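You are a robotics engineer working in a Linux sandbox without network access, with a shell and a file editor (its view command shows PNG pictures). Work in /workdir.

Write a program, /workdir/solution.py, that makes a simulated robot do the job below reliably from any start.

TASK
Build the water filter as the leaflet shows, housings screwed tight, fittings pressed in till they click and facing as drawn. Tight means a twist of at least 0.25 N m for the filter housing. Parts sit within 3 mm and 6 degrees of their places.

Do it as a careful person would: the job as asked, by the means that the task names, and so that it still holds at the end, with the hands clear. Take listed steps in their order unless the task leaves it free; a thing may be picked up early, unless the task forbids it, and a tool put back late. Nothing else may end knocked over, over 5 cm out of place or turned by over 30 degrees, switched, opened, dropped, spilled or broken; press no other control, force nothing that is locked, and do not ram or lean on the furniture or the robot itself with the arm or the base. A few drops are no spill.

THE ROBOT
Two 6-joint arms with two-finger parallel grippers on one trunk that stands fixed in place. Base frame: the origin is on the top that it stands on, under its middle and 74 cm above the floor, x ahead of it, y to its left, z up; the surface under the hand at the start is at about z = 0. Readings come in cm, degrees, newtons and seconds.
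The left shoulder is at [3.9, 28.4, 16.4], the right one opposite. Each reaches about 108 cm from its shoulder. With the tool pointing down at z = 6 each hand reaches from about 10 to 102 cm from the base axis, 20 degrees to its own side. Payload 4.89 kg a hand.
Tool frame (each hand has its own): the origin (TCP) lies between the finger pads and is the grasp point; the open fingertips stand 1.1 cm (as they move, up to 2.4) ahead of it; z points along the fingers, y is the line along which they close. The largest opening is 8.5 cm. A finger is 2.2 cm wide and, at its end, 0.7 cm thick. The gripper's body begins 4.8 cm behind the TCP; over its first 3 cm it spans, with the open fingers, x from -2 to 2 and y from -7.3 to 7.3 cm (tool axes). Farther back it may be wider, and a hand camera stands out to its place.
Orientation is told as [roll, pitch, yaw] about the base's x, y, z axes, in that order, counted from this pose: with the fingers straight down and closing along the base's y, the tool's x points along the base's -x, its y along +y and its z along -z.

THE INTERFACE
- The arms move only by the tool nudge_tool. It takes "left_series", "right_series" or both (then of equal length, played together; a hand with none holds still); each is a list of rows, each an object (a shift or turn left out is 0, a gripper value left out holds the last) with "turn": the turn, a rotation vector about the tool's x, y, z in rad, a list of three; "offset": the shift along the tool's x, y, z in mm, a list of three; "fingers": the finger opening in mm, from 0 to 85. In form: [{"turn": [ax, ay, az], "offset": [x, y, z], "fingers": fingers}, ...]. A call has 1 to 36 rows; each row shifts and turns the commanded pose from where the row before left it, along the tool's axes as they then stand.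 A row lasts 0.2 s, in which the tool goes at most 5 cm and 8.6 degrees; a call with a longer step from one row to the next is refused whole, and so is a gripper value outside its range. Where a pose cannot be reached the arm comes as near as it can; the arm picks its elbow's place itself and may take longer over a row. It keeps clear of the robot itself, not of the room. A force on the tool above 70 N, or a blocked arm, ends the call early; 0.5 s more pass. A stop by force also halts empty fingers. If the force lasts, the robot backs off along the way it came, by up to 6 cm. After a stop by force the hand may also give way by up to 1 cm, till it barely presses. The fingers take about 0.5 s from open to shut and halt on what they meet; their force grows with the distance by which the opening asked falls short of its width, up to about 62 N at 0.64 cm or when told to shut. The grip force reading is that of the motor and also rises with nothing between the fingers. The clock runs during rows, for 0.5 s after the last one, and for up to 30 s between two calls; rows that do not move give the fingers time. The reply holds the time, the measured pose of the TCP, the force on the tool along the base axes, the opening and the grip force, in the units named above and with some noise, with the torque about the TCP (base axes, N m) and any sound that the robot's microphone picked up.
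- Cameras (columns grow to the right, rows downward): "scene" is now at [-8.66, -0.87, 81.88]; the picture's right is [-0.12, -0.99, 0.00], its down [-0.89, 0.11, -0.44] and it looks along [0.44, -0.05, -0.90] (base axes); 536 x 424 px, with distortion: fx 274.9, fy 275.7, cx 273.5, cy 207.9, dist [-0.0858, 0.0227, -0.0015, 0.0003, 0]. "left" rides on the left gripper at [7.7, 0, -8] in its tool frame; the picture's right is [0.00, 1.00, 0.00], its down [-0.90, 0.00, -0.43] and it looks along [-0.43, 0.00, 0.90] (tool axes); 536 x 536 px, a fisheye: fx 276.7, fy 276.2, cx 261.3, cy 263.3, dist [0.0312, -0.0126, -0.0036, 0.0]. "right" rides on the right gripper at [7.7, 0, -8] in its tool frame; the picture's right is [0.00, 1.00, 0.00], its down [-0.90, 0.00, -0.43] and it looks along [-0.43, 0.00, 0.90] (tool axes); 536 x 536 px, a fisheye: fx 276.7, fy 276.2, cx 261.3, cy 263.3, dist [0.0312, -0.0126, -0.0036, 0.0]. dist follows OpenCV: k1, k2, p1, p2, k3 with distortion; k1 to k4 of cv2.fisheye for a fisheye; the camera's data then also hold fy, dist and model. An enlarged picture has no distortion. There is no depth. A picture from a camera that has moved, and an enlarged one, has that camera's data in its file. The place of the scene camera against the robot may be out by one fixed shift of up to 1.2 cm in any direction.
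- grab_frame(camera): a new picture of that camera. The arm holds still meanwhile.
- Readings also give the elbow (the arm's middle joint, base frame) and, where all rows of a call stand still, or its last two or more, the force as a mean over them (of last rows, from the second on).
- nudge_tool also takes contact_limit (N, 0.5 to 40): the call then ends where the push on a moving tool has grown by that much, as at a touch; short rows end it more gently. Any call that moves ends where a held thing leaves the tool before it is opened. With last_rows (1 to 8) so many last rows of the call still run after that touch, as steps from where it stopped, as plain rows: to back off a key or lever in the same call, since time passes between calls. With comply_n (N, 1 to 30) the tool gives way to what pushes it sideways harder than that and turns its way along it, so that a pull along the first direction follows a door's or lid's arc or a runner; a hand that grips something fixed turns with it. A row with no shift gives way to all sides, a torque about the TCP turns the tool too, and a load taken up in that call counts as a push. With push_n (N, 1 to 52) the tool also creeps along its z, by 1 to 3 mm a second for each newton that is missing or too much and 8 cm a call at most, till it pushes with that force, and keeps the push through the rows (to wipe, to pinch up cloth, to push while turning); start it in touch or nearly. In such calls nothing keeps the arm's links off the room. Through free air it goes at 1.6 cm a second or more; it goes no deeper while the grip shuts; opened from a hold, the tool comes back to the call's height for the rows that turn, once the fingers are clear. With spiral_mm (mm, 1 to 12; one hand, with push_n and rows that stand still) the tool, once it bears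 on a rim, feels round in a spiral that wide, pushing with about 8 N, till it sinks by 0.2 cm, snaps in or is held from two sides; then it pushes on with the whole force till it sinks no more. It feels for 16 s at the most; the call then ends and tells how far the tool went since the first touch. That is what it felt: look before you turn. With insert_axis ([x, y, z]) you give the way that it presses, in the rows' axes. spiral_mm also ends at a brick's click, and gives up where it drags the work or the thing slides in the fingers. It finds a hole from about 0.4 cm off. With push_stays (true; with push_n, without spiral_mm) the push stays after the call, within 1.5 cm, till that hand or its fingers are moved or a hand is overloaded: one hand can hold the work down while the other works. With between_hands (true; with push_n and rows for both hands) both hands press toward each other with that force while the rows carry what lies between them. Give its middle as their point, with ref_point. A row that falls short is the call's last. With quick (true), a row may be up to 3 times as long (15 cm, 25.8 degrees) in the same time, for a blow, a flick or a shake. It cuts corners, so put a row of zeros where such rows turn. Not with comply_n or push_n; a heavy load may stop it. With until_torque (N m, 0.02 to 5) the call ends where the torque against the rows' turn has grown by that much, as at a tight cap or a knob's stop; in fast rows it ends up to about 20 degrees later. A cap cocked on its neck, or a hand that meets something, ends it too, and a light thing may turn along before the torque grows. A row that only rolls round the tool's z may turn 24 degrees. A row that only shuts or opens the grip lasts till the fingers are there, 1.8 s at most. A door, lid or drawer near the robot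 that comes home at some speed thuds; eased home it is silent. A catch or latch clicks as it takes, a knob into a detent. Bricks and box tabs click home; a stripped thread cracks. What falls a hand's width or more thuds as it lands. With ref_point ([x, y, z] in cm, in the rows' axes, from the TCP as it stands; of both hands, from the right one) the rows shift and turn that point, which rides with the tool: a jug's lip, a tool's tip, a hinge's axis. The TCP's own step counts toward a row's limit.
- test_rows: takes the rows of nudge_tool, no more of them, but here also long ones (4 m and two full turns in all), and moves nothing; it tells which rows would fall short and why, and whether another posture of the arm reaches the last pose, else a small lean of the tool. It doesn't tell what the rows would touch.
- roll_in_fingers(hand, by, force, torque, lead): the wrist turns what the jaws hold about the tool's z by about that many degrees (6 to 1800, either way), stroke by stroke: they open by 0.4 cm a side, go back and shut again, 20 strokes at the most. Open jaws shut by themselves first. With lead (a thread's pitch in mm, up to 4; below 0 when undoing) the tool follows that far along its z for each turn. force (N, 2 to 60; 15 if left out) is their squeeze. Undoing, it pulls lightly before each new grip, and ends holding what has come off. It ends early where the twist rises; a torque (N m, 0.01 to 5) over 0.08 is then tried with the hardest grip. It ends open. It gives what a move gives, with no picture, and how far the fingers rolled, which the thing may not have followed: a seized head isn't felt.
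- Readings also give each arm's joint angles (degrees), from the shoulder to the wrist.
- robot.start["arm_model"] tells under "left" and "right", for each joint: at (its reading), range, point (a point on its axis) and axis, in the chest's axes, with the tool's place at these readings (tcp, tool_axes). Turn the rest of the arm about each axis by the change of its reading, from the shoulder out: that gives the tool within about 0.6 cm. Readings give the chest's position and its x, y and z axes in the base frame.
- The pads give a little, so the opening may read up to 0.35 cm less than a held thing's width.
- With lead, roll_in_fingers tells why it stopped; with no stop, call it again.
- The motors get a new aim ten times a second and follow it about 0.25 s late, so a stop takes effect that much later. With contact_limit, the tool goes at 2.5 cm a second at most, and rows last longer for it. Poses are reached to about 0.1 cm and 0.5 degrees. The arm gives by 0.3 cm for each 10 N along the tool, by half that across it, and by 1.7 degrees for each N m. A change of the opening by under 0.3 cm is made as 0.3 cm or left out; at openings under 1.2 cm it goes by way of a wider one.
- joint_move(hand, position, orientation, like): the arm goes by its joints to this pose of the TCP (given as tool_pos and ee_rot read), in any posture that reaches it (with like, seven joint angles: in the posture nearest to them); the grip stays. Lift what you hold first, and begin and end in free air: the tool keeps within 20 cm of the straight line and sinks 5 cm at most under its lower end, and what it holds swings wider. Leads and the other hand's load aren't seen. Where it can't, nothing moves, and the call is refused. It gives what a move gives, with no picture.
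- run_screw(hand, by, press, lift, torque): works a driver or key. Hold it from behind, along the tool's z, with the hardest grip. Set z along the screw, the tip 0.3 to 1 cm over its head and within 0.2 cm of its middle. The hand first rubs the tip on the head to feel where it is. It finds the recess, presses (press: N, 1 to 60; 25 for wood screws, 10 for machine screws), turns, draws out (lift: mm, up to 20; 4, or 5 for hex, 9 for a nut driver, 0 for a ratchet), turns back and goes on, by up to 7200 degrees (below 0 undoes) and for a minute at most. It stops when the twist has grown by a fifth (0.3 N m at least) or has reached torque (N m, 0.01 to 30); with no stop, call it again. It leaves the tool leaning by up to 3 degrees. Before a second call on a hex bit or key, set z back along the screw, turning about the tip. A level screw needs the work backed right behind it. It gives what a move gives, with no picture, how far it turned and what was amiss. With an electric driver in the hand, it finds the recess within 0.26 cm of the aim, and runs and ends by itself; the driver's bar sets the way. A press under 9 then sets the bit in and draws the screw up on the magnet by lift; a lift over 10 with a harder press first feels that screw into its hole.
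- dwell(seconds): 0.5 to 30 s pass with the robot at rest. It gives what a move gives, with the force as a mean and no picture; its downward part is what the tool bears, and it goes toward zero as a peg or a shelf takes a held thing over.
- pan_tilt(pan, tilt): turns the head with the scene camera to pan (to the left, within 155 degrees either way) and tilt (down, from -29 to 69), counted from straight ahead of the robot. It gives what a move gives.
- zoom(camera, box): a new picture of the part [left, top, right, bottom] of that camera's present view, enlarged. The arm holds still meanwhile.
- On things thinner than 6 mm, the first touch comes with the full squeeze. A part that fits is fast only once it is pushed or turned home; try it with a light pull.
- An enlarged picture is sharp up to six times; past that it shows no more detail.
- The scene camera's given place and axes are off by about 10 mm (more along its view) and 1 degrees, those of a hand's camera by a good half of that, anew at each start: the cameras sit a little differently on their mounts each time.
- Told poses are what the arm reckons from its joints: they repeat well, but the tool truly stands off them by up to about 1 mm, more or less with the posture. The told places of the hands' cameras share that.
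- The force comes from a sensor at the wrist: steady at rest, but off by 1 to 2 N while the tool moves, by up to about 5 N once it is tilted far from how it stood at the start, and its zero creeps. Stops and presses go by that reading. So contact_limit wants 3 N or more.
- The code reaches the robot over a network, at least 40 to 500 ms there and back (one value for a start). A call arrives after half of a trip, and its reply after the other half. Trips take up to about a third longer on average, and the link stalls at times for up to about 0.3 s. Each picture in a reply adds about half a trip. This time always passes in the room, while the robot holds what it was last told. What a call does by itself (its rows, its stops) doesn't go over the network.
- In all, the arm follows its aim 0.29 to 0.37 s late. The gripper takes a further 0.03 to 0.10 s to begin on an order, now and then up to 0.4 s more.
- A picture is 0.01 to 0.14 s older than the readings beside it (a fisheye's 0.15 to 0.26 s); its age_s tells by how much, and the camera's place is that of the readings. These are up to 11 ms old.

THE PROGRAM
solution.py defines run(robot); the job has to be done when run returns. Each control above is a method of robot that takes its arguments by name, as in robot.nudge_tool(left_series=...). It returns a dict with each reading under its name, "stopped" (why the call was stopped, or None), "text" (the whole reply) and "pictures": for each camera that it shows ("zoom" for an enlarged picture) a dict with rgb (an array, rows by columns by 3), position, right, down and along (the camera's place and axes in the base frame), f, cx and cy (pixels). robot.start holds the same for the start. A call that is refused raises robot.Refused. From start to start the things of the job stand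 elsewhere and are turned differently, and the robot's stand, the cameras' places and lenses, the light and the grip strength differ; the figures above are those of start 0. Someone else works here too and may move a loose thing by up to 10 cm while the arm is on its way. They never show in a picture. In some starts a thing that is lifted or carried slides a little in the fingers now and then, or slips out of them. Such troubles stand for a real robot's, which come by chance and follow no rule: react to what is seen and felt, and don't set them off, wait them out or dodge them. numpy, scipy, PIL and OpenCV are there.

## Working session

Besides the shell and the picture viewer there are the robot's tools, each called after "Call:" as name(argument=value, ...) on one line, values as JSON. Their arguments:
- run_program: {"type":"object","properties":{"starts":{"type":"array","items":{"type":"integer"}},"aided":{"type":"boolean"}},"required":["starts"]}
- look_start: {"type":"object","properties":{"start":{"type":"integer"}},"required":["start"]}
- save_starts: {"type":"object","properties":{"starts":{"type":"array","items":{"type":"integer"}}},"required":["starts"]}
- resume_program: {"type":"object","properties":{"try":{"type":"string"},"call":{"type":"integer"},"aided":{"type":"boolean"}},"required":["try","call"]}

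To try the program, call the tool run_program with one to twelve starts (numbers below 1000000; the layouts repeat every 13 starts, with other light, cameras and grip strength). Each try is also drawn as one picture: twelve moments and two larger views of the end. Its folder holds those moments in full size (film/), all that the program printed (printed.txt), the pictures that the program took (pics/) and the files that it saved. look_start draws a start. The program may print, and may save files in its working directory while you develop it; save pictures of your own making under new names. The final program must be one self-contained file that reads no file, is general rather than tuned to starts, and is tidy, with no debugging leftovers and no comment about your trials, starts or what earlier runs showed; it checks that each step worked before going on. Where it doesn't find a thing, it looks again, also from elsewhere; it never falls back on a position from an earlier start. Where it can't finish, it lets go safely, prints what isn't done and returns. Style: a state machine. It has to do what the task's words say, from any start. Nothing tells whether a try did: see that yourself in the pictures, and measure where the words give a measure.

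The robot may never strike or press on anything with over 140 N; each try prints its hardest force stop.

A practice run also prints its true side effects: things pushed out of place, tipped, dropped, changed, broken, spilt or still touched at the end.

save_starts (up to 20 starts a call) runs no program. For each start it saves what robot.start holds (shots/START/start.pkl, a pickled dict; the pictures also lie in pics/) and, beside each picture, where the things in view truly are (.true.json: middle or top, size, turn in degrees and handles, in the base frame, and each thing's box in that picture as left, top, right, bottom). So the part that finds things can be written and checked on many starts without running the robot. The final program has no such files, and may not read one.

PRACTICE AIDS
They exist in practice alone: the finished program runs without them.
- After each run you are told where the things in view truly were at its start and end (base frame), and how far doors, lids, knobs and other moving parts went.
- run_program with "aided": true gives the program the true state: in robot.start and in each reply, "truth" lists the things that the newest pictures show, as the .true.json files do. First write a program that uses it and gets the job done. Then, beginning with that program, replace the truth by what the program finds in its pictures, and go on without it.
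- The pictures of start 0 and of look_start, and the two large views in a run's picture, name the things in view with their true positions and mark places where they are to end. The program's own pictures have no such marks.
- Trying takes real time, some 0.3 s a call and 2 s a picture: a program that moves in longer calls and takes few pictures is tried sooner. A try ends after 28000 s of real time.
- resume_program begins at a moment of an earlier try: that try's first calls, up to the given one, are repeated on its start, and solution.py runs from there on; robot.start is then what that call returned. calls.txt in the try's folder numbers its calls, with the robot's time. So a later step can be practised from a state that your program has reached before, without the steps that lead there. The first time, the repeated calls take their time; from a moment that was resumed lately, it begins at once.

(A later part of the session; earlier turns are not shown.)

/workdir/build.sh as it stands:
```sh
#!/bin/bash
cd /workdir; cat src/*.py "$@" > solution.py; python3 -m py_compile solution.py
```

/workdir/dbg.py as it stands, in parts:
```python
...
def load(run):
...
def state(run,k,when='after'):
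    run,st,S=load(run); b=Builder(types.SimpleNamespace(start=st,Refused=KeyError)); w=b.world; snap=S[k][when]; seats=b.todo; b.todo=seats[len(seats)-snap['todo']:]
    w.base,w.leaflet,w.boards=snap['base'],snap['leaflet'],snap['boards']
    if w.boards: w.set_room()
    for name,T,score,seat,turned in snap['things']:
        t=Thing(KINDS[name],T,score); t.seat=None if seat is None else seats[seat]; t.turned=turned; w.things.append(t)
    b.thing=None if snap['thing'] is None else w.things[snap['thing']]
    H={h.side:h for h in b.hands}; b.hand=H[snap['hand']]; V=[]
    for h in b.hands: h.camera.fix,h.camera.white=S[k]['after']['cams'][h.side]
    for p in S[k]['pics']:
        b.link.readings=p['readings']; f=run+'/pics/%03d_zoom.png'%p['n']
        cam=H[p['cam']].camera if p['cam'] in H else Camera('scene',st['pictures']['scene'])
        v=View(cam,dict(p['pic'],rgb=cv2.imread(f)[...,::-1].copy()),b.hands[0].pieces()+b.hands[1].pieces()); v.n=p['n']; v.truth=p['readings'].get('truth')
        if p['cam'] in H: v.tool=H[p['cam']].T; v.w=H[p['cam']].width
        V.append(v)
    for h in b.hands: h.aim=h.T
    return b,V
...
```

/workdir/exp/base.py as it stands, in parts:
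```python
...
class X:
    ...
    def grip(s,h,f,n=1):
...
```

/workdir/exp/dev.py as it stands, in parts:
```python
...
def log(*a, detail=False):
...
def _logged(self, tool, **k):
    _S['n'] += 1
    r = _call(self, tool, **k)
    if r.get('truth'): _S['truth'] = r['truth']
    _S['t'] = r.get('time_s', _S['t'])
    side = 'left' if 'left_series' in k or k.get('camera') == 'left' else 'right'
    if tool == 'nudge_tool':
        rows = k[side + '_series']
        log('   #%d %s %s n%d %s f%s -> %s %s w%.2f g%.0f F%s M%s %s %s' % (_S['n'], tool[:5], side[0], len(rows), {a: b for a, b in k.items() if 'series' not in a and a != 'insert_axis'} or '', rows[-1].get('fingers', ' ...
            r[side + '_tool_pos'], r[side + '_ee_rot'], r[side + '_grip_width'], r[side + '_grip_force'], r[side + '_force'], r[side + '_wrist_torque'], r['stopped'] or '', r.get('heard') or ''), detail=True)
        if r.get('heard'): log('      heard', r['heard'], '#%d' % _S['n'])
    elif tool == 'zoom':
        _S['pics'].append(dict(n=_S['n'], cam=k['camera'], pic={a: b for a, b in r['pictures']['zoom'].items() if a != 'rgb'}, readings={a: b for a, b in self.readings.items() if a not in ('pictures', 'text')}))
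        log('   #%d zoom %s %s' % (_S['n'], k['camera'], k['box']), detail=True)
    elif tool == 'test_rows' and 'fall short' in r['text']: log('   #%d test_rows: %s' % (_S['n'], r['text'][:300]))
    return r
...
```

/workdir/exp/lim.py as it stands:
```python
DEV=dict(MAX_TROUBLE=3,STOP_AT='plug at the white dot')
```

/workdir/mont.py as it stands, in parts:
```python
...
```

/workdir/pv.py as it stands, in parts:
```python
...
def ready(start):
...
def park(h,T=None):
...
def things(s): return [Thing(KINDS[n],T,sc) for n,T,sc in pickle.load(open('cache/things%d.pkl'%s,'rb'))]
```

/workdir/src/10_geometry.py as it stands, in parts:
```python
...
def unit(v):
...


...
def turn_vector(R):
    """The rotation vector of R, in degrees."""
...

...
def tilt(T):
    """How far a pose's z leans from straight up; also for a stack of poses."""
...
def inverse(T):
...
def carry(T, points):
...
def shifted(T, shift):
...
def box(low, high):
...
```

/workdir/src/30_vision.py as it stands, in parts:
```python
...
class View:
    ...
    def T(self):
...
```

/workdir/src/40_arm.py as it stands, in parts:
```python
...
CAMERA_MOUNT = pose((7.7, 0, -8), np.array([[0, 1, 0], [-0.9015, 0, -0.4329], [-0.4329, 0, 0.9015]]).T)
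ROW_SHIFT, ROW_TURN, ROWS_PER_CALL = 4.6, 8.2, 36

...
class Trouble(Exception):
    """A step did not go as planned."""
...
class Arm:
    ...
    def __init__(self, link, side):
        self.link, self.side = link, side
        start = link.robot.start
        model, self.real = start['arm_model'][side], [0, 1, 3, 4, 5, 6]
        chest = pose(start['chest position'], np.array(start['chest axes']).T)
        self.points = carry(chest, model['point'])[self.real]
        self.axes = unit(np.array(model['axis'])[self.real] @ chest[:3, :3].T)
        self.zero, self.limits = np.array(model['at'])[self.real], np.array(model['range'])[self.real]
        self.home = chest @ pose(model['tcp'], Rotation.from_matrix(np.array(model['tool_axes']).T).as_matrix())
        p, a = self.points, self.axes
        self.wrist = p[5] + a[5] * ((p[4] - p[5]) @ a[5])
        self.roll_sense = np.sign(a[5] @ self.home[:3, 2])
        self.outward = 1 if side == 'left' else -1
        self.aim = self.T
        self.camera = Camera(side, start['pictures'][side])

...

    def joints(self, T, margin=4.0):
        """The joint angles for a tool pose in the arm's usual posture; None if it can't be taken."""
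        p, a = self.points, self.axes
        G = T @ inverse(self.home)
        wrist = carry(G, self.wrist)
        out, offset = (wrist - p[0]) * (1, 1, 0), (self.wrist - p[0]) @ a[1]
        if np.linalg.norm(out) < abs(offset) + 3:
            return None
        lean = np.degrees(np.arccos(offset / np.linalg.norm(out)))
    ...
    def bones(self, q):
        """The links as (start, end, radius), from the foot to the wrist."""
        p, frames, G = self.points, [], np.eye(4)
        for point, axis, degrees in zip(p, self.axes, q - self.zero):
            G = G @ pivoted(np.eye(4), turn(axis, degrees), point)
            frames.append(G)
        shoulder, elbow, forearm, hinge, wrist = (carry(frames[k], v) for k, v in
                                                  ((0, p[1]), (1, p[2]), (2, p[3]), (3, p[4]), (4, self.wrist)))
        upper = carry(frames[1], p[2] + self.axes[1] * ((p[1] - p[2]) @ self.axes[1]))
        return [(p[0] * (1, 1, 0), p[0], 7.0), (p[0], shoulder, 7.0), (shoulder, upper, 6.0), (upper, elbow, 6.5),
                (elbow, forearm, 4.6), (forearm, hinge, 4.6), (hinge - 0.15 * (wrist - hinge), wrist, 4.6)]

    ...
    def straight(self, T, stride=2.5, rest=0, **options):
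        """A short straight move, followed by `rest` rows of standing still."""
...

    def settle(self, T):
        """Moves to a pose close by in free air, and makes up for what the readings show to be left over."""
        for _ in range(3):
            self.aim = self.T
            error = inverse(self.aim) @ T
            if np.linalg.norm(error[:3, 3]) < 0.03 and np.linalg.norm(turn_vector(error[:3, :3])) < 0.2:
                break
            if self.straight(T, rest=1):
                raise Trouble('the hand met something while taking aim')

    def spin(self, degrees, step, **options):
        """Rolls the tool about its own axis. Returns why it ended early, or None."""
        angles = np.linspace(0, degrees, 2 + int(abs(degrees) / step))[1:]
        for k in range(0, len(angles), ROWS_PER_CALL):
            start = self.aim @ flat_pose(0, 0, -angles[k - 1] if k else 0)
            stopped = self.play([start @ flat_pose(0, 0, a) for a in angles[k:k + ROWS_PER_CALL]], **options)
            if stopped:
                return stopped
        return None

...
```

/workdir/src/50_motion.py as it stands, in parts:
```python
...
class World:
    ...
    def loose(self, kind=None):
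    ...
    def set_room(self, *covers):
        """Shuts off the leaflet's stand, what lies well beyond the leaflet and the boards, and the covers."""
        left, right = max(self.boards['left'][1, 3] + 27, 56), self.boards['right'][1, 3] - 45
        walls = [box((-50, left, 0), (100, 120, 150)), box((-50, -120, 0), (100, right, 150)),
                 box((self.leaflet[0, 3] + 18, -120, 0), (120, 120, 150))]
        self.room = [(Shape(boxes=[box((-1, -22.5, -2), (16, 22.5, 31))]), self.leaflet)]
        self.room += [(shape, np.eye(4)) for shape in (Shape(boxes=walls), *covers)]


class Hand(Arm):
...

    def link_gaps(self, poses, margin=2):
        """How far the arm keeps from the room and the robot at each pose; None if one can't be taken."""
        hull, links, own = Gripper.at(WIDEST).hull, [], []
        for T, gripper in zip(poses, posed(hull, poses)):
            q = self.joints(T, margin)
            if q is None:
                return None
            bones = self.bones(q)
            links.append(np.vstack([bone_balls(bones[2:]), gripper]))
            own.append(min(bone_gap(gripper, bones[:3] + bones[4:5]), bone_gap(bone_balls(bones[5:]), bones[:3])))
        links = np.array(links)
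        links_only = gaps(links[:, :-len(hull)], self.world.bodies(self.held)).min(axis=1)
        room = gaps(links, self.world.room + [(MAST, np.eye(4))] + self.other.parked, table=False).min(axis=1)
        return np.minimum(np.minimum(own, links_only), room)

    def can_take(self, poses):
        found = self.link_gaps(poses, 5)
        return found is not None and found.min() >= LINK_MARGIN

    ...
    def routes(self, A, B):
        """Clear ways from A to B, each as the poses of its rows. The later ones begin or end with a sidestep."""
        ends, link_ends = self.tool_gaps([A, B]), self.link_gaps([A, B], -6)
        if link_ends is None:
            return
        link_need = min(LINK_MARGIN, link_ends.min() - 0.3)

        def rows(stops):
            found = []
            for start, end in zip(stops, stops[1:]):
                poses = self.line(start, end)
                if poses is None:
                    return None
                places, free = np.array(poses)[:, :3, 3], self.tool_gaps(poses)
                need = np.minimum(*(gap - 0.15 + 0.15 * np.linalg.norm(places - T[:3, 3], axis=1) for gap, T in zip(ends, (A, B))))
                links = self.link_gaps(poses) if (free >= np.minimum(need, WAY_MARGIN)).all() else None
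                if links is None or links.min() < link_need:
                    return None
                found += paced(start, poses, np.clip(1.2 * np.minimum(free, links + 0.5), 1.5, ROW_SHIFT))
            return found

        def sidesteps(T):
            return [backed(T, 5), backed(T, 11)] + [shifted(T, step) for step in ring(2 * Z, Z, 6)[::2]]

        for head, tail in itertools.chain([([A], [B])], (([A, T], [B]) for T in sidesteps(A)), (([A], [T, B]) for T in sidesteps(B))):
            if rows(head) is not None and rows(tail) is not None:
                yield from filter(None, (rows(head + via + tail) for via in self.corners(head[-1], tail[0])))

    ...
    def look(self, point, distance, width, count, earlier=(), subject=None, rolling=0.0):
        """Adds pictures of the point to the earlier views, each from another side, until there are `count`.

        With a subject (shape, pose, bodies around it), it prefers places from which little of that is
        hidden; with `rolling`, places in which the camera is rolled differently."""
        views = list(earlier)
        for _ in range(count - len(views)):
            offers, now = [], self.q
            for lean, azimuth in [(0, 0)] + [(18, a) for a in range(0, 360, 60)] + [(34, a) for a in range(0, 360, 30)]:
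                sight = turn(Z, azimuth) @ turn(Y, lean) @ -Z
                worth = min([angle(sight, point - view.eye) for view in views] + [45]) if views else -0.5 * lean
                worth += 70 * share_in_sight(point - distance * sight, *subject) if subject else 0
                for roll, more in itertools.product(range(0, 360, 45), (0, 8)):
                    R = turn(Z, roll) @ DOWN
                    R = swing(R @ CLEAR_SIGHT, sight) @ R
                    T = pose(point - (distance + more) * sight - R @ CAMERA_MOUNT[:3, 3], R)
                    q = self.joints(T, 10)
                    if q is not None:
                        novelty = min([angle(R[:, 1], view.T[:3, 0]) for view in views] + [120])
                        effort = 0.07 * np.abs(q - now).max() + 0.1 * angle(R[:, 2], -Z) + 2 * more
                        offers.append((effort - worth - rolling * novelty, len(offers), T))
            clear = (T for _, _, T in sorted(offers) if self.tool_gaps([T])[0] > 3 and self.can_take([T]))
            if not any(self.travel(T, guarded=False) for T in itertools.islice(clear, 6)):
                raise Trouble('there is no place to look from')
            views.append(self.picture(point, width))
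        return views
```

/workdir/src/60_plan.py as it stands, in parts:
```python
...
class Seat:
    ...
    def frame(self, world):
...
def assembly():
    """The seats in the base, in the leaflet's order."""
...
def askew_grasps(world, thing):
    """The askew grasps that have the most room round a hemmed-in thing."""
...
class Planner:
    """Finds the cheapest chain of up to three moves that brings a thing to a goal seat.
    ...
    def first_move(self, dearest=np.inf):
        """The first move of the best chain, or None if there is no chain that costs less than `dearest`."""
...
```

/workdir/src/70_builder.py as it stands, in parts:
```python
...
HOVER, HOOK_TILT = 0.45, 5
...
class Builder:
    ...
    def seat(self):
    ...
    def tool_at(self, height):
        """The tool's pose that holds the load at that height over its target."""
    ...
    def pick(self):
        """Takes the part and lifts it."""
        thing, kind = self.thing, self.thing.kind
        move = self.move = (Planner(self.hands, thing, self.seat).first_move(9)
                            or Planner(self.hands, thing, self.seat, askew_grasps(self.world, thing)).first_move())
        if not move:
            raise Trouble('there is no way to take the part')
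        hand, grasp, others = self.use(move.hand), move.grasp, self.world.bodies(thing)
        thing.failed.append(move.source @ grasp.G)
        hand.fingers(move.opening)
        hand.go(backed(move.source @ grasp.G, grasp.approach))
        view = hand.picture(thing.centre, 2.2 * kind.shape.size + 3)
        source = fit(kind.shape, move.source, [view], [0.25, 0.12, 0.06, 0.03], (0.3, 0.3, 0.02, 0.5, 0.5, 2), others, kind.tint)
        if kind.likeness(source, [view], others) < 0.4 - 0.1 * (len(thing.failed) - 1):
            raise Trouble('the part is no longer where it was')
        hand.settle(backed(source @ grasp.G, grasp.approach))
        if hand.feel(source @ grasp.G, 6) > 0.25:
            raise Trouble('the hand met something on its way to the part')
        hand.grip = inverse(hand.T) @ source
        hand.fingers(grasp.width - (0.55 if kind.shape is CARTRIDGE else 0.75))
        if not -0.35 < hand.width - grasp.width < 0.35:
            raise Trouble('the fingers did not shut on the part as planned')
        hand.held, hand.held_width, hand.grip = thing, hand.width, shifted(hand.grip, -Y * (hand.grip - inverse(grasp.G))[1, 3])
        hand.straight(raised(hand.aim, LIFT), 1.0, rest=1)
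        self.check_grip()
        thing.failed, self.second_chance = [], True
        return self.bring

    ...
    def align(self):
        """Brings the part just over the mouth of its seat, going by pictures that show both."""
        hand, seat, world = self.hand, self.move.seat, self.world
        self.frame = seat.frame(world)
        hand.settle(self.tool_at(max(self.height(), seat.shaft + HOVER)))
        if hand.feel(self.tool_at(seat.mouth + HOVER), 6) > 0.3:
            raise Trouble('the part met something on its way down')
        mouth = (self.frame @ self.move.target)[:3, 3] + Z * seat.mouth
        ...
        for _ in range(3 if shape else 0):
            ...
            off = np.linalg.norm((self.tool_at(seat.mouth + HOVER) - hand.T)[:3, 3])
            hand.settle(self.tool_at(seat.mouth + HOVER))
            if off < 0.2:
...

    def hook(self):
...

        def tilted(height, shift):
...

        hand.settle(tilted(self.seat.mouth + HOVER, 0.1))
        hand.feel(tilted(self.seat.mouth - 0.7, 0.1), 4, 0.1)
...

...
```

```bash
cd /workdir && cut -c1-900 runs/027_start0/log.txt | grep -v "^right\|truth" | head -30; ls runs/027_start0/pics; G=.7 python3 mont.py 2 600 v/a.png $(ls runs/027_start0/pics/*zoom.png | tail -4)
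```

```text
time_s: 216.3
left_tool_pos: [29.19, 38.69, 7.29]
left_ee_rot: [0.3, -0.5, 0.2]
left_force: [-0.5, -0.3, 0.4]
left_wrist_torque: [0.05, -0.07, 0.01]
left_grip_width: 2.31
left_grip_force: 0.1
left_joint angles: [-26.7, -36.3, 0.0, 155.7, 120.0, 90.1, -26.6]
left_elbow: [-16.1, 30.1, 50.7]
left joints allow a turn about the tool's z of: [140.0, -200.0]
chest position: [-0.02, 0.01, 16.4]
chest axes: [[1.0, 0.0, 0.0], [0.0, 1.0, 0.0], [0.0, 0.0, 1.0]]
head pan, tilt: [-6.8, 63.9]
['time_s: 218.7', 'left_tool_pos: [29.27, 38.73, 4.53]', 'left_ee_rot: [0.3, -0.5, 0.1]', 'left_force: [-0.2, 0.1, 0.2]', 'left_wrist_torque: [-0.02, -0.03, 0.0]', 'left_grip_width: 2.31', 'left_grip_force: 0.1', 'left_joint angles: [-26.7, -30.7, 0.0, 159.0, 128.9, 90.1, -26.5]', 'left_elbow: [-13.09, 31.62, 53.0]', "left joints allow a turn about the tool's z of: [140.0, 0.0]", 'chest position: [-0.02, 0.01, 16.4]', 'chest axes: [[1.0, 0.0, 0.0], [0.0, 1.0, 0.0], [0.0, 0.0, 1.0]]', 'head pan, tilt: [-6.8, 63.9]']
['time_s: 220.8', 'left_tool_pos: [29.26, 38.72, 4.54]', 'left_ee_rot: [0.3, -0.5, 0.1]', 'left_force: [-0.2, 0.2, -0.1]', 'left_mean force: [-0.2, 0.05, -0.06]', 'left_wrist_torque: [-0.03, -0.04, 0.01]', 'left_grip_width: 2.31', 'left_grip_force: 0.1', 'left_joint angles: [-26.7, -30.7, 0.0, 159.0, 128.8, 90.1, -26.5]', 'left_elbow: [-13.1, 31.58, 52.9]', "left joints allow a turn about the tool's z of: [140.0, 0.0]", 'chest position: [-0.02, 0.01, 16.4]', 'chest axes: [[1.0, 0.0, 0.0], [0.0, 1.0, 0.0], [0.0, 0.0, 1.0]]', 'head pan, tilt: [-6.8, 63.9]']
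['time_s: 222.8', 'left_tool_pos: [29.27, 38.75, 4.69]', 'left_ee_rot: [0.3, -0.4, 0.1]', 'left_force: [-0.8, 0.0, 5.3]', 'left_mean force: [-0.82, 0.01, 4.31]', 'left_wrist_torque: [0.05, -0.01, -0.01]', 'left_grip_width: 0.0', 'left_grip_force: 44.9', 'left_joint angles: [-26.7, -30.9, 0.0, 158.8, 128.4, 90.1, -26.5]', 'left_elbow: [-13.19, 31.59, 52.91]', "left joints allow a turn about the tool's z of: [140.0, 0.0]", 'chest position: [-0.02, 0.01, 16.4]', 'chest axes: [[1.0, 0.0, 0.0001], [0.0, 1.0, 0.0001], [-0.0001, -0.0001, 1.0]]', 'head pan, tilt: [-6.8, 63.9]']
['time_s: 225.1', 'left_tool_pos: [29.27, 38.74, 4.71]', 'left_ee_rot: [0.3, -0.4, 0.1]', 'left_force: [-0.4, -0.1, 0.3]', 'left_mean force: [-0.35, -0.18, 0.53]', 'left_wrist_torque: [0.01, -0.04, 0.01]', 'left_grip_width: 2.28', 'left_grip_force: 0.0', 'left_joint angles: [-26.7, -31.0, 0.0, 158.7, 128.3, 90.1, -26.5]', 'left_elbow: [-13.19, 31.48, 52.79]', "left joints allow a turn about the tool's z of: [140.0, -200.0]", 'chest position: [-0.02, 0.01, 16.4]', 'chest axes: [[1.0, 0.0, 0.0], [0.0, 1.0, 0.0], [0.0, 0.0, 1.0]]', 'head pan, tilt: [-6.8, 63.9]']
113_zoom.json
113_zoom.png
115_zoom.json
115_zoom.png
117_zoom.json
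117_zoom.png
119_zoom.json
119_zoom.png
```

View /workdir/v/a.png

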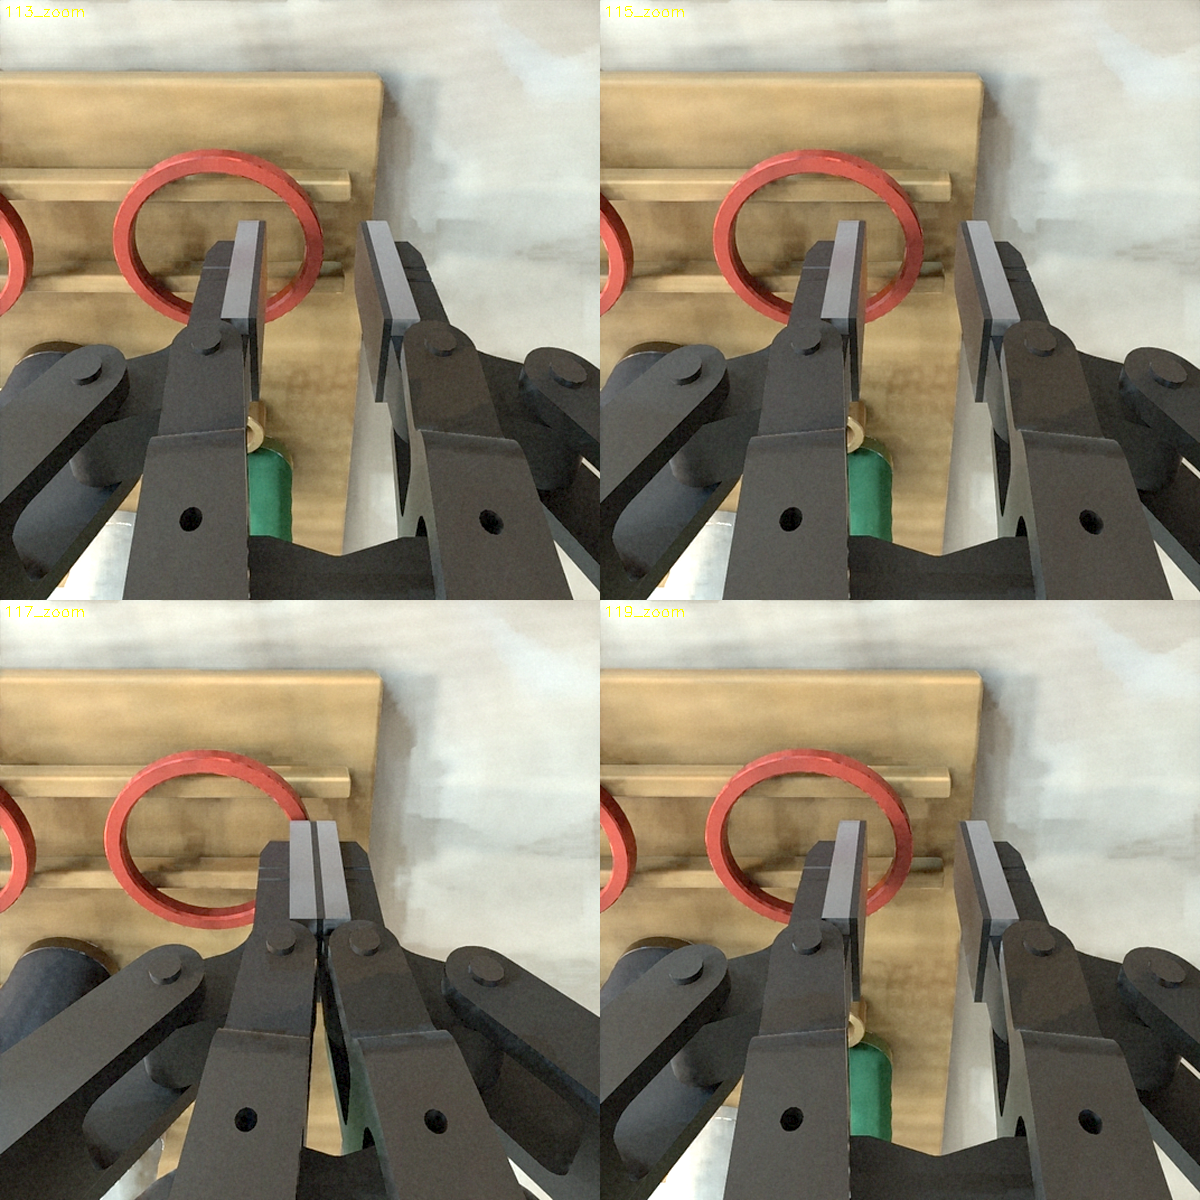

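```bash
cd /workdir && python3 - <<'E'
def sub(p,*pairs):
    s=open(p).read()
    for a,b in zip(pairs[::2],pairs[1::2]):
        assert a in s,(p,a); s=s.replace(a,b)
    open(p,'w').write(s)
open('ed.py','w').write('''def sub(p,*pairs):
    import glob
    p=glob.glob('/workdir/src/%s*'%p)[0] if p[:2].isdigit() else p; s=open(p).read()
    for a,b in zip(pairs[::2],pairs[1::2]):
        assert a in s,(p,a); s=s.replace(a,b)
    open(p,'w').write(s)
def between(p,a,b,new):
    import glob
    p=glob.glob('/workdir/src/%s*'%p)[0] if p[:2].isdigit() else p; s=open(p).read()
    i=s.index(a); j=s.index(b,i) if b else len(s); open(p,'w').write(s[:i]+new+s[j:])
''')
from ed import *
import pickle; print(pickle.load(open('runs/024_start0/start.pkl','rb'))['arm_model']['left']['range'])
sub('40',"ROW_SHIFT, ROW_TURN, ROWS_PER_CALL = 4.6, 8.2, 36","ROW_SHIFT, ROW_TURN, ROWS_PER_CALL, FINEST_STEP = 4.6, 8.2, 36, 0.1",
"np.array(model['range'])[self.real]","np.array(model['range'])[self.real] + (5, -5)",
"def joints(self, T, margin=4.0):","def joints(self, T, margin=0.0):", "(T, -6)","(T, -11)","(A, -6)","(A, -11)","(B, -6)","(B, -11)",
"(elbow, forearm, 4.6), (forearm, hinge, 4.6), (hinge - 0.15 * (wrist - hinge), wrist, 4.6)]",
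"(elbow, forearm, 4.6), (forearm + 2.6 * unit(forearm - hinge), hinge, 4.6),\n                (hinge + 1.5 * unit(hinge - wrist), wrist, 4.6)]")
between('40',"    def settle(","    def spin(",'''    def settle(self, T, point=(0, 0, 0)):
        """Moves to a pose close by in free air, and makes up for what is left over at a point of the tool."""
        for _ in range(3):
            now = self.T
            miss = carry(T, point) - carry(now, point)
            rough = np.linalg.norm(turn_vector(now[:3, :3].T @ T[:3, :3])) > 0.7
            if not rough and np.abs(miss).max() < 0.62 * FINEST_STEP:
                break
            self.aim = now
            if self.straight(T if rough else shifted(now, np.round(miss / FINEST_STEP) * FINEST_STEP), rest=1):
                raise Trouble('the hand met something while taking aim')
        self.aim = T

''')
sub('50',"def link_gaps(self, poses, margin=2):","def link_gaps(self, poses, margin=0.0):","self.link_gaps(poses, 5)","self.link_gaps(poses, 1.5)","[A, B], -6)","[A, B], -11)","self.joints(T, 10)","self.joints(T, 5)")
between('50','        """Shuts off the leaflet',"        self.room = [(Shape",'''        """Shuts off the leaflet's stand, the walls with the window sill, and the covers."""
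        left, right = max(self.boards['left'][1, 3] + 28.5, 56.5), self.boards['right'][1, 3] - 45
        walls = [box((-50, left, 0), (100, 120, 150)), box((-50, left - 3, 45), (100, 120, 51)),
                 box((-50, -120, 0), (100, right, 150)), box((self.leaflet[0, 3] + 18, -120, 0), (120, 120, 150))]
''')
sub('70',"hand.settle(self.tool_at(seat.mouth + HOVER))","hand.settle(self.tool_at(seat.mouth + HOVER), hand.grip[:3, 3])",
"hand.settle(tilted(self.seat.mouth + HOVER, 0.1))","hand.settle(tilted(self.seat.mouth + HOVER, 0.1), hand.grip[:3, 3])",
"        hand.grip = inverse(hand.T) @ source\n","        hand.settle(source @ grasp.G)\n        hand.grip = inverse(hand.T) @ source\n")
sub('exp/dev.py',"        _S['pics'].append(","        os.makedirs('my', exist_ok=True); cv2.imwrite('my/%04d.jpg' % _S['n'], r['pictures']['zoom']['rgb'][..., ::-1], [cv2.IMWRITE_JPEG_QUALITY, 97, cv2.IMWRITE_JPEG_SAMPLING_FACTOR, cv2.IMWRITE_JPEG_SAMPLING_FACTOR_444])\n        _S['pics'].append(")
sub('dbg.py',"f=run+'/pics/%03d_zoom.png'%p['n']","f=run+'/my/%04d.jpg'%p['n']")
E
cat t12.py
```

```text
[[-170.0, 170.0], [-95.0, 112.0], [0.0, 0.0], [2.0, 164.0], [-66.0, 273.0], [-170.0, 170.0], [-175.0, 175.0]]
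# offline: simulate the whole assembly with the planner
from pv import *
def show_move(m): 
    P=m.source@m.grasp.G; Q=m.seat.frame(m.hand.world)@m.target@m.grasp.G
    return '%s c%.1f %d/%d g%d z%.1f w%.1f>%s'%(m.hand.side[0],m.cost,180-tilt(P),180-tilt(Q),m.grasp.lean,m.grasp.G[2,3],m.grasp.width,m.seat.name if m.seat.support!='base' else '')
for s in [int(a) for a in sys.argv[1:]]:
    st,V,w,H=ready(s); w.things=things(s)
    for h in H.values(): park(h)
    print('==',s,s%13,flush=True)
    for seat in assembly():
        t0=time.time(); line=''; worst=0; n=0
        for attempt in range(4):
            free=[t for t in w.things if t.kind is seat.kind and not t.seat]
            if not free: line+=' none'; break
            best=None
            for t in free:
                pl=Planner([(h,g) for h in H.values() for g in Grasp.all_of(t.kind)],t,[seat],stopovers(w,t)); m=pl.first_move(best[0].cost if best else np.inf); n+=len(pl.worked)
                if m: best=m,t
            if not best: line+=' STUCK'; worst=9; t=free[0]; t.T=w.base@seat.T; t.seat=seat; break
            m,t=best; worst=max(worst,m.cost); line+=' [%d] '%tilt(t.T)+show_move(m); t.T=m.seat.frame(w)@m.target
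            if m.seat is seat: t.seat=seat; break
        if worst>2.55 or time.time()-t0>6: print('  %-8s %.0fs n%d%s'%(seat.kind.name[:8],time.time()-t0,n,line),flush=True)
```

```bash
cd /workdir && cat > t12.py <<'E'
# offline: simulate the whole assembly with the planner
from pv import *
def show_move(m): 
    P=m.source@m.grasp.G; Q=m.seat.frame(m.hand.world)@m.target@m.grasp.G
    return '%s c%.1f %d/%d z%.1f w%.1f>%s'%(m.hand.side[0],m.cost,180-tilt(P),180-tilt(Q),m.grasp.G[2,3],m.grasp.width,m.seat.name if m.seat.support!='base' else '')
for s in [int(a) for a in sys.argv[1:]]:
    st,V,w,H=ready(s); w.things=things(s); hands=list(H.values())
    for h in H.values(): park(h)
    print('==',s,s%13,flush=True)
    for seat in assembly():
        t0=time.time(); line=''; worst=0; n=0
        for attempt in range(4):
            free=w.loose(seat.kind)
            if not free: line+=' none'; break
            best=None
            for t in free:
                pl=Planner(hands,t,seat); m=pl.first_move(best[0].cost if best else 9); n+=len(pl.worked)
                if m: best=m,t
            if not best:
                t=free[0]; m=Planner(hands,t,seat,askew_grasps(w,t)).first_move(); best=m and (m,t); line+=' ASKEW'
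            if not best: line+=' STUCK'; worst=9; t.T=w.base@seat.T; t.seat=seat; break
            m,t=best; worst=max(worst,m.cost); line+=' [%d] '%tilt(t.T)+show_move(m); t.T=m.seat.frame(w)@m.target
            if m.seat is seat: t.seat=seat; break
        if worst>2.9 or time.time()-t0>8: print('  %-8s %.0fs n%d%s'%(seat.kind.name[:8],time.time()-t0,n,line),flush=True)
E
export OMP_NUM_THREADS=1; (python3 t12.py 13 14 15 16 17 18 19 > /tmp/a.txt 2>&1 &) ; python3 t12.py 20 21 22 23 24 25 > /tmp/b.txt 2>&1; sleep 20; cat /tmp/a.txt /tmp/b.txt
```

```text
== 13 0
  gauge    3s n1008 [90] r c5.7 4/0 z3.0 w6.1>table [90] l c3.1 45/45 z5.3 w3.8>
  elbow    5s n1231 [91] r c6.1 4/0 z2.1 w4.2>table [90] r c4.2 45/45 z4.1 w4.1>holder [0] r c1.5 0/0 z4.5 w2.0>
== 14 1
  housing  1s n234 [104] r c2.9 46/59 z8.8 w5.3>
  housing  9s n927 [89] r c4.6 30/0 z8.2 w5.3>table [90] r c2.4 45/44 z9.1 w5.3>
  housing  5s n471 [89] r c4.6 15/0 z8.2 w5.3>table [90] r c2.4 45/44 z9.1 w5.3>
  gauge    6s n1880 [90] l c6.1 0/0 z4.8 w3.8>table [90] r c4.0 45/62 z4.9 w3.8>
  elbow    6s n1671 [93] r c6.3 6/0 z3.6 w4.1>table [90] r c4.5 45/44 z4.1 w4.1>holder [0] l c1.8 0/0 z4.5 w2.0>
== 15 2
  housing  4s n447 [89] r c3.3 40/59 z6.9 w5.3>
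  gauge    2s n538 [90] r c4.6 45/44 z5.3 w3.8>holder [0] r c1.1 0/0 z5.7 w1.7>
== 16 3
  housing  3s n403 [89] r c3.2 41/59 z6.1 w5.3>
  elbow    5s n1497 [88] l c6.4 17/14 z3.0 w4.1>table [90] r c4.2 45/44 z4.1 w4.1>holder [0] r c1.5 0/0 z4.5 w2.0>
== 17 4
  black ca 7s n435 [89] l c3.3 32/60 z8.3 w3.3>
  housing  9s n831 [90] r c2.7 30/60 z6.6 w5.3>
  gauge    1s n597 [89] r c4.8 44/50 z5.2 w3.8>holder [0] r c1.2 0/0 z5.7 w1.7>
  elbow    1s n262 [87] r c4.9 42/45 z4.1 w4.1>holder [0] r c1.4 0/0 z4.5 w2.0>
== 18 5
  housing  4s n403 [89] r c3.2 32/60 z6.1 w5.3>
  gauge    1s n547 [90] r c4.5 44/50 z5.2 w3.8>holder [0] r c1.0 0/0 z5.7 w1.7>
  elbow    8s n1916 [89] r c6.4 8/14 z2.1 w4.2>table [90] r c4.5 45/44 z4.1 w4.1>holder [0] r c1.5 0/0 z4.5 w2.0>
== 19 6
  gauge    8s n2213 [90] r c5.1 2/0 z4.8 w3.8>table [90] l c3.4 45/50 z5.2 w3.8>
  elbow    11s n2369 [89] r c6.4 6/0 z3.0 w4.1>table [90] r c4.8 45/45 z4.1 w4.1>holder [0] l c2.0 0/0 z5.2 w2.0>
== 20 7
  plug     12s n1091 [121] l c5.1 21/64 z0.9 w3.0>table [41] r c1.5 26/15 z3.9 w1.6>
  gauge    1s n361 [89] l c4.0 29/60 z5.3 w3.8>
  elbow    4s n1065 [88] r c6.0 4/0 z3.6 w4.1>table [90] r c4.2 45/45 z4.1 w4.1>holder [0] r c1.5 0/0 z4.5 w2.0>
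== 21 8
  housing  5s n464 [90] r c4.4 15/0 z8.2 w5.3>table [90] r c2.4 45/44 z9.1 w5.3>
  gauge    5s n1472 [89] r c5.8 0/0 z3.0 w6.1>table [90] l c3.4 59/29 z5.8 w3.8>
  elbow    4s n824 [88] r c5.9 13/14 z3.5 w4.1>table [90] l c4.4 59/29 z4.5 w4.1>holder [0] r c1.4 0/0 z4.5 w2.0>
== 22 9
  housing  7s n888 [90] r c3.4 33/59 z5.9 w5.3>
  gauge    1s n539 [91] r c4.6 46/50 z5.2 w3.8>holder [0] r c1.1 0/0 z5.7 w1.7>
  elbow    6s n442 ASKEW [89] r c5.6 30/60 z3.7 w4.2>holder [0] r c1.4 0/0 z4.5 w2.0>
== 23 10
  housing  3s n468 [99] r c4.3 9/0 z8.2 w5.3>table [90] r c2.3 45/45 z9.1 w5.3>
  gauge    2s n715 [89] r c5.2 46/62 z4.9 w3.8>holder [0] r c1.0 0/0 z5.7 w1.7>
  elbow    4s n998 [88] l c6.5 10/14 z2.1 w4.2>table [90] r c4.2 45/45 z4.1 w4.1>holder [0] r c1.4 0/0 z4.5 w2.0>
== 24 11
  gauge    13s n2456 [0] r c6.3 62/62 z5.4 w3.8>holder [0] r c1.2 0/0 z5.7 w1.7>
== 25 12
  gauge    30s n4000 ASKEW STUCK
  elbow    5s n1332 [87] r c6.1 5/0 z3.0 w1.6>table [90] r c4.1 45/45 z4.1 w4.1>holder [0] r c1.4 0/0 z4.5 w2.0>
```

```bash
cd /workdir && echo "DEV=dict(MAX_TROUBLE=6,MAX_TIME=2700)" > exp/lim.py; ./build.sh exp/dev.py exp/lim.py && echo ok
```

```text
ok
```

Call:
run_program(starts=[0,2,3,4], aided=true)

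```text
start 0: the program ran to its end; ended at 1770 s after 873 calls; force stops 0; side effects: filter collar is still touched; picture: runs/028_start0/film.png
truly, at the start (base frame, cm): water filter base middle [28.4, -3.1, 2.5], turned 160.0 degrees; red gasket middle [29.2, 36.3, 2.1], turned -90.0 degrees; white filter cartridge middle [44.5, 31.3, 5.3], turned 170.0 degrees; blue cartridge plug middle [50.1, 38.8, 1.4], turned 22.0 degrees; red gasket middle [29.2, 28.5, 2.1], turned -90.0 degrees; black filter cartridge middle [35.3, 30.7, 5.3], turned -177.0 degrees; blue cartridge plug middle [36.7, 24.6, 2.2], turned -139.0 degrees; red gasket middle [29.2, 20.7, 2.1], turned -90.0 degrees; green filter cartridge middle [39.7, 36.6, 5.3], turned 101.0 degrees; blue cartridge plug middle [39.3, 18.1, 2.2], turned -30.0 degrees; spout collar middle [29.2, -43.0, 2.3], turned -90.0 degrees; filter housing middle [44.8, -27.1, 6.0], turned -90.0 degrees; filter housing middle [44.8, -35.5, 6.0], turned -90.0 degrees; filter housing middle [46.2, -45.3, 3.7], turned 91.0 degrees; inlet elbow middle [35.5, -22.5, 1.4], turned 94.0 degrees; pressure gauge middle [31.1, -27.9, 1.9], turned 57.0 degrees
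truly, at the end (base frame, cm): water filter base middle [28.2, -3.1, 2.5], turned 160.0 degrees; red gasket middle [28.3, -3.2, 3.4], turned -96.0 degrees; white filter cartridge middle [36.2, -6.0, 7.5], turned 165.0 degrees; blue cartridge plug middle [20.3, -0.3, 12.1], turned 11.0 degrees; red gasket middle [20.3, -0.2, 3.4], turned -94.0 degrees; black filter cartridge middle [28.2, -3.1, 7.5], turned -167.0 degrees; blue cartridge plug middle [28.3, -3.1, 12.1], turned -135.0 degrees; red gasket middle [36.3, -6.1, 3.5], turned -94.0 degrees; green filter cartridge middle [20.2, -0.2, 7.5], turned 98.0 degrees; blue cartridge plug middle [36.3, -6.0, 12.1], turned -26.0 degrees; spout collar middle [29.3, -43.1, 5.4], turned -90.0 degrees; filter housing middle [36.2, -6.0, 8.7], turned -100.0 degrees; filter housing middle [28.2, -3.1, 8.7], turned -99.0 degrees; filter housing middle [20.2, -0.2, 8.7], turned 66.0 degrees; inlet elbow middle [43.4, -6.1, 5.5], turned 160.0 degrees; pressure gauge middle [40.8, -10.3, 6.4], turned 161.0 degrees
END todo 2 troubles 2 real 2706

start 2: the program ran to its end; ended at 1790 s after 1104 calls; force stops 0; side effects: none; picture: runs/028_start2/film.png
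truly, at the start (base frame, cm): water filter base middle [28.1, -1.3, 2.5], turned -36.0 degrees; red gasket middle [30.5, 35.8, 2.1], turned -91.0 degrees; white filter cartridge middle [49.0, 25.1, 5.3], turned -40.0 degrees; blue cartridge plug middle [43.2, 36.5, 2.2], turned -176.0 degrees; red gasket middle [30.4, 28.0, 2.1], turned -91.0 degrees; black filter cartridge middle [41.7, 17.8, 5.3], turned -171.0 degrees; blue cartridge plug middle [42.7, 25.2, 2.2], turned 14.0 degrees; red gasket middle [30.3, 20.2, 2.1], turned -91.0 degrees; green filter cartridge middle [36.7, 45.3, 1.6], turned -3.0 degrees; blue cartridge plug middle [48.5, 36.3, 2.2], turned -61.0 degrees; spout collar middle [29.2, -43.0, 2.3], turned -90.0 degrees; filter housing middle [47.1, -24.6, 3.7], turned -111.0 degrees; filter housing middle [46.7, -36.3, 3.7], turned 126.0 degrees; filter housing middle [49.2, -44.7, 3.7], turned 6.0 degrees; inlet elbow middle [29.2, -28.4, 3.5], turned -90.0 degrees; pressure gauge middle [30.3, -37.1, 1.9], turned 82.0 degrees
truly, at the end (base frame, cm): water filter base middle [28.0, -1.4, 2.5], turned -36.0 degrees; red gasket middle [34.8, -6.5, 3.4], turned -95.0 degrees; white filter cartridge middle [21.1, 3.7, 7.5], turned -29.0 degrees; blue cartridge plug middle [28.0, -1.3, 12.1], turned -165.0 degrees; red gasket middle [21.2, 3.6, 3.4], turned -98.0 degrees; black filter cartridge middle [28.0, -1.3, 7.5], turned -172.0 degrees; blue cartridge plug middle [34.8, -6.4, 12.1], turned 8.0 degrees; red gasket middle [28.1, -1.4, 3.4], turned -97.0 degrees; green filter cartridge middle [34.8, -6.3, 7.5], turned -21.0 degrees; blue cartridge plug middle [21.2, 3.7, 12.1], turned -51.0 degrees; spout collar middle [29.2, -43.0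, 2.3], turned -90.0 degrees; filter housing middle [34.8, -6.4, 8.7], turned 18.0 degrees; filter housing middle [28.0, -1.4, 8.7], turned 31.0 degrees; filter housing middle [21.1, 3.7, 8.7], turned -7.0 degrees; inlet elbow middle [14.2, 5.8, 5.5], turned -36.0 degrees; pressure gauge middle [17.9, 9.1, 6.4], turned -37.0 degrees
END todo 3 troubles 2 real 2752

start 3: the program ran to its end; ended at 1590 s after 943 calls; force stops 0; side effects: none; picture: runs/028_start3/film.png
truly, at the start (base frame, cm): water filter base middle [25.4, -2.2, 2.5], turned -146.0 degrees; red gasket middle [29.1, 34.5, 2.1], turned -88.0 degrees; white filter cartridge middle [47.2, 27.9, 5.3], turned 47.0 degrees; blue cartridge plug middle [40.4, 32.8, 2.2], turned 16.0 degrees; red gasket middle [29.4, 26.7, 2.1], turned -88.0 degrees; black filter cartridge middle [43.9, 21.2, 5.3], turned 6.0 degrees; blue cartridge plug middle [37.0, 27.0, 2.4], turned -88.0 degrees; red gasket middle [29.8, 18.9, 2.1], turned -88.0 degrees; green filter cartridge middle [46.2, 44.9, 1.7], turned 0.0 degrees; blue cartridge plug middle [37.3, 20.9, 2.2], turned 179.0 degrees; spout collar middle [29.5, -40.9, 2.3], turned -93.0 degrees; filter housing middle [45.5, -24.2, 3.7], turned 169.0 degrees; filter housing middle [45.5, -34.4, 6.0], turned -93.0 degrees; filter housing middle [46.6, -46.1, 3.7], turned -71.0 degrees; inlet elbow middle [32.1, -26.6, 1.9], turned 89.0 degrees; pressure gauge middle [29.9, -33.4, 4.4], turned -93.0 degrees
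truly, at the end (base frame, cm): water filter base middle [25.4, -2.2, 2.5], turned -146.0 degrees; red gasket middle [18.3, -6.8, 3.5], turned 13.0 degrees; white filter cartridge middle [32.5, 2.5, 7.5], turned 49.0 degrees; blue cartridge plug middle [23.3, -8.5, 4.4], turned 37.0 degrees; red gasket middle [32.5, 2.4, 3.5], turned -81.0 degrees; black filter cartridge middle [38.8, -13.6, 1.6], turned -2.0 degrees; blue cartridge plug middle [32.6, 2.5, 12.1], turned -90.0 degrees; red gasket middle [25.4, -2.2, 3.5], turned -86.0 degrees; green filter cartridge middle [18.3, -6.9, 7.5], turned 48.0 degrees; blue cartridge plug middle [25.4, -2.0, 5.8], turned -166.0 degrees; spout collar middle [29.5, -40.9, 2.3], turned -93.0 degrees; filter housing middle [45.5, -24.2, 3.7], turned 169.0 degrees; filter housing middle [45.5, -34.4, 6.0], turned -93.0 degrees; filter housing middle [46.6, -46.1, 3.7], turned -71.0 degrees; inlet elbow middle [32.1, -26.6, 1.9], turned 89.0 degrees; pressure gauge middle [29.9, -33.4, 4.4], turned -93.0 degrees
END todo 10 troubles 7 real 2111

start 4: the program ran to its end; ended at 771 s after 462 calls; force stops 0; side effects: none; picture: runs/028_start4/film.png
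truly, at the start (base frame, cm): water filter base middle [25.6, -7.5, 2.5], turned -11.0 degrees; red gasket middle [29.2, 36.3, 2.1], turned -90.0 degrees; white filter cartridge middle [47.2, 26.3, 5.3], turned 104.0 degrees; blue cartridge plug middle [36.5, 26.6, 2.2], turned -73.0 degrees; red gasket middle [29.2, 28.5, 2.1], turned -90.0 degrees; black filter cartridge middle [41.7, 46.7, 1.6], turned -90.0 degrees; blue cartridge plug middle [45.1, 20.7, 2.2], turned -7.0 degrees; red gasket middle [29.2, 20.7, 2.1], turned -90.0 degrees; green filter cartridge middle [40.7, 34.0, 5.3], turned -43.0 degrees; blue cartridge plug middle [41.5, 28.2, 2.2], turned 1.0 degrees; spout collar middle [29.2, -43.0, 2.3], turned -90.0 degrees; filter housing middle [43.4, -18.9, 2.7], turned 124.0 degrees; filter housing middle [50.1, -35.0, 3.5], turned 0.0 degrees; filter housing middle [48.0, -42.9, 3.7], turned 53.0 degrees; inlet elbow middle [31.1, -26.5, 1.9], turned -143.0 degrees; pressure gauge middle [35.8, -46.7, 1.9], turned -47.0 degrees
truly, at the end (base frame, cm): water filter base middle [25.6, -7.5, 2.5], turned -11.0 degrees; red gasket middle [34.0, -9.2, 3.5], turned -82.0 degrees; white filter cartridge middle [17.3, -5.9, 7.5], turned 108.0 degrees; blue cartridge plug middle [44.1, 23.0, 2.2], turned 126.0 degrees; red gasket middle [25.6, -7.5, 3.5], turned -86.0 degrees; black filter cartridge middle [25.6, -7.5, 7.5], turned -86.0 degrees; blue cartridge plug middle [25.6, -7.5, 12.2], turned -13.0 degrees; red gasket middle [17.3, -5.9, 3.5], turned -86.0 degrees; green filter cartridge middle [34.0, -9.1, 7.5], turned -39.0 degrees; blue cartridge plug middle [17.3, -5.9, 12.1], turned 10.0 degrees; spout collar middle [29.2, -43.0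, 2.3], turned -90.0 degrees; filter housing middle [43.4, -18.9, 2.7], turned 124.0 degrees; filter housing middle [50.1, -35.0, 3.5], turned 0.0 degrees; filter housing middle [48.0, -42.9, 3.7], turned 53.0 degrees; inlet elbow middle [31.1, -26.5, 1.9], turned -143.0 degrees; pressure gauge middle [35.8, -46.7, 1.9], turned -47.0 degrees
END todo 9 troubles 7 real 1176
```

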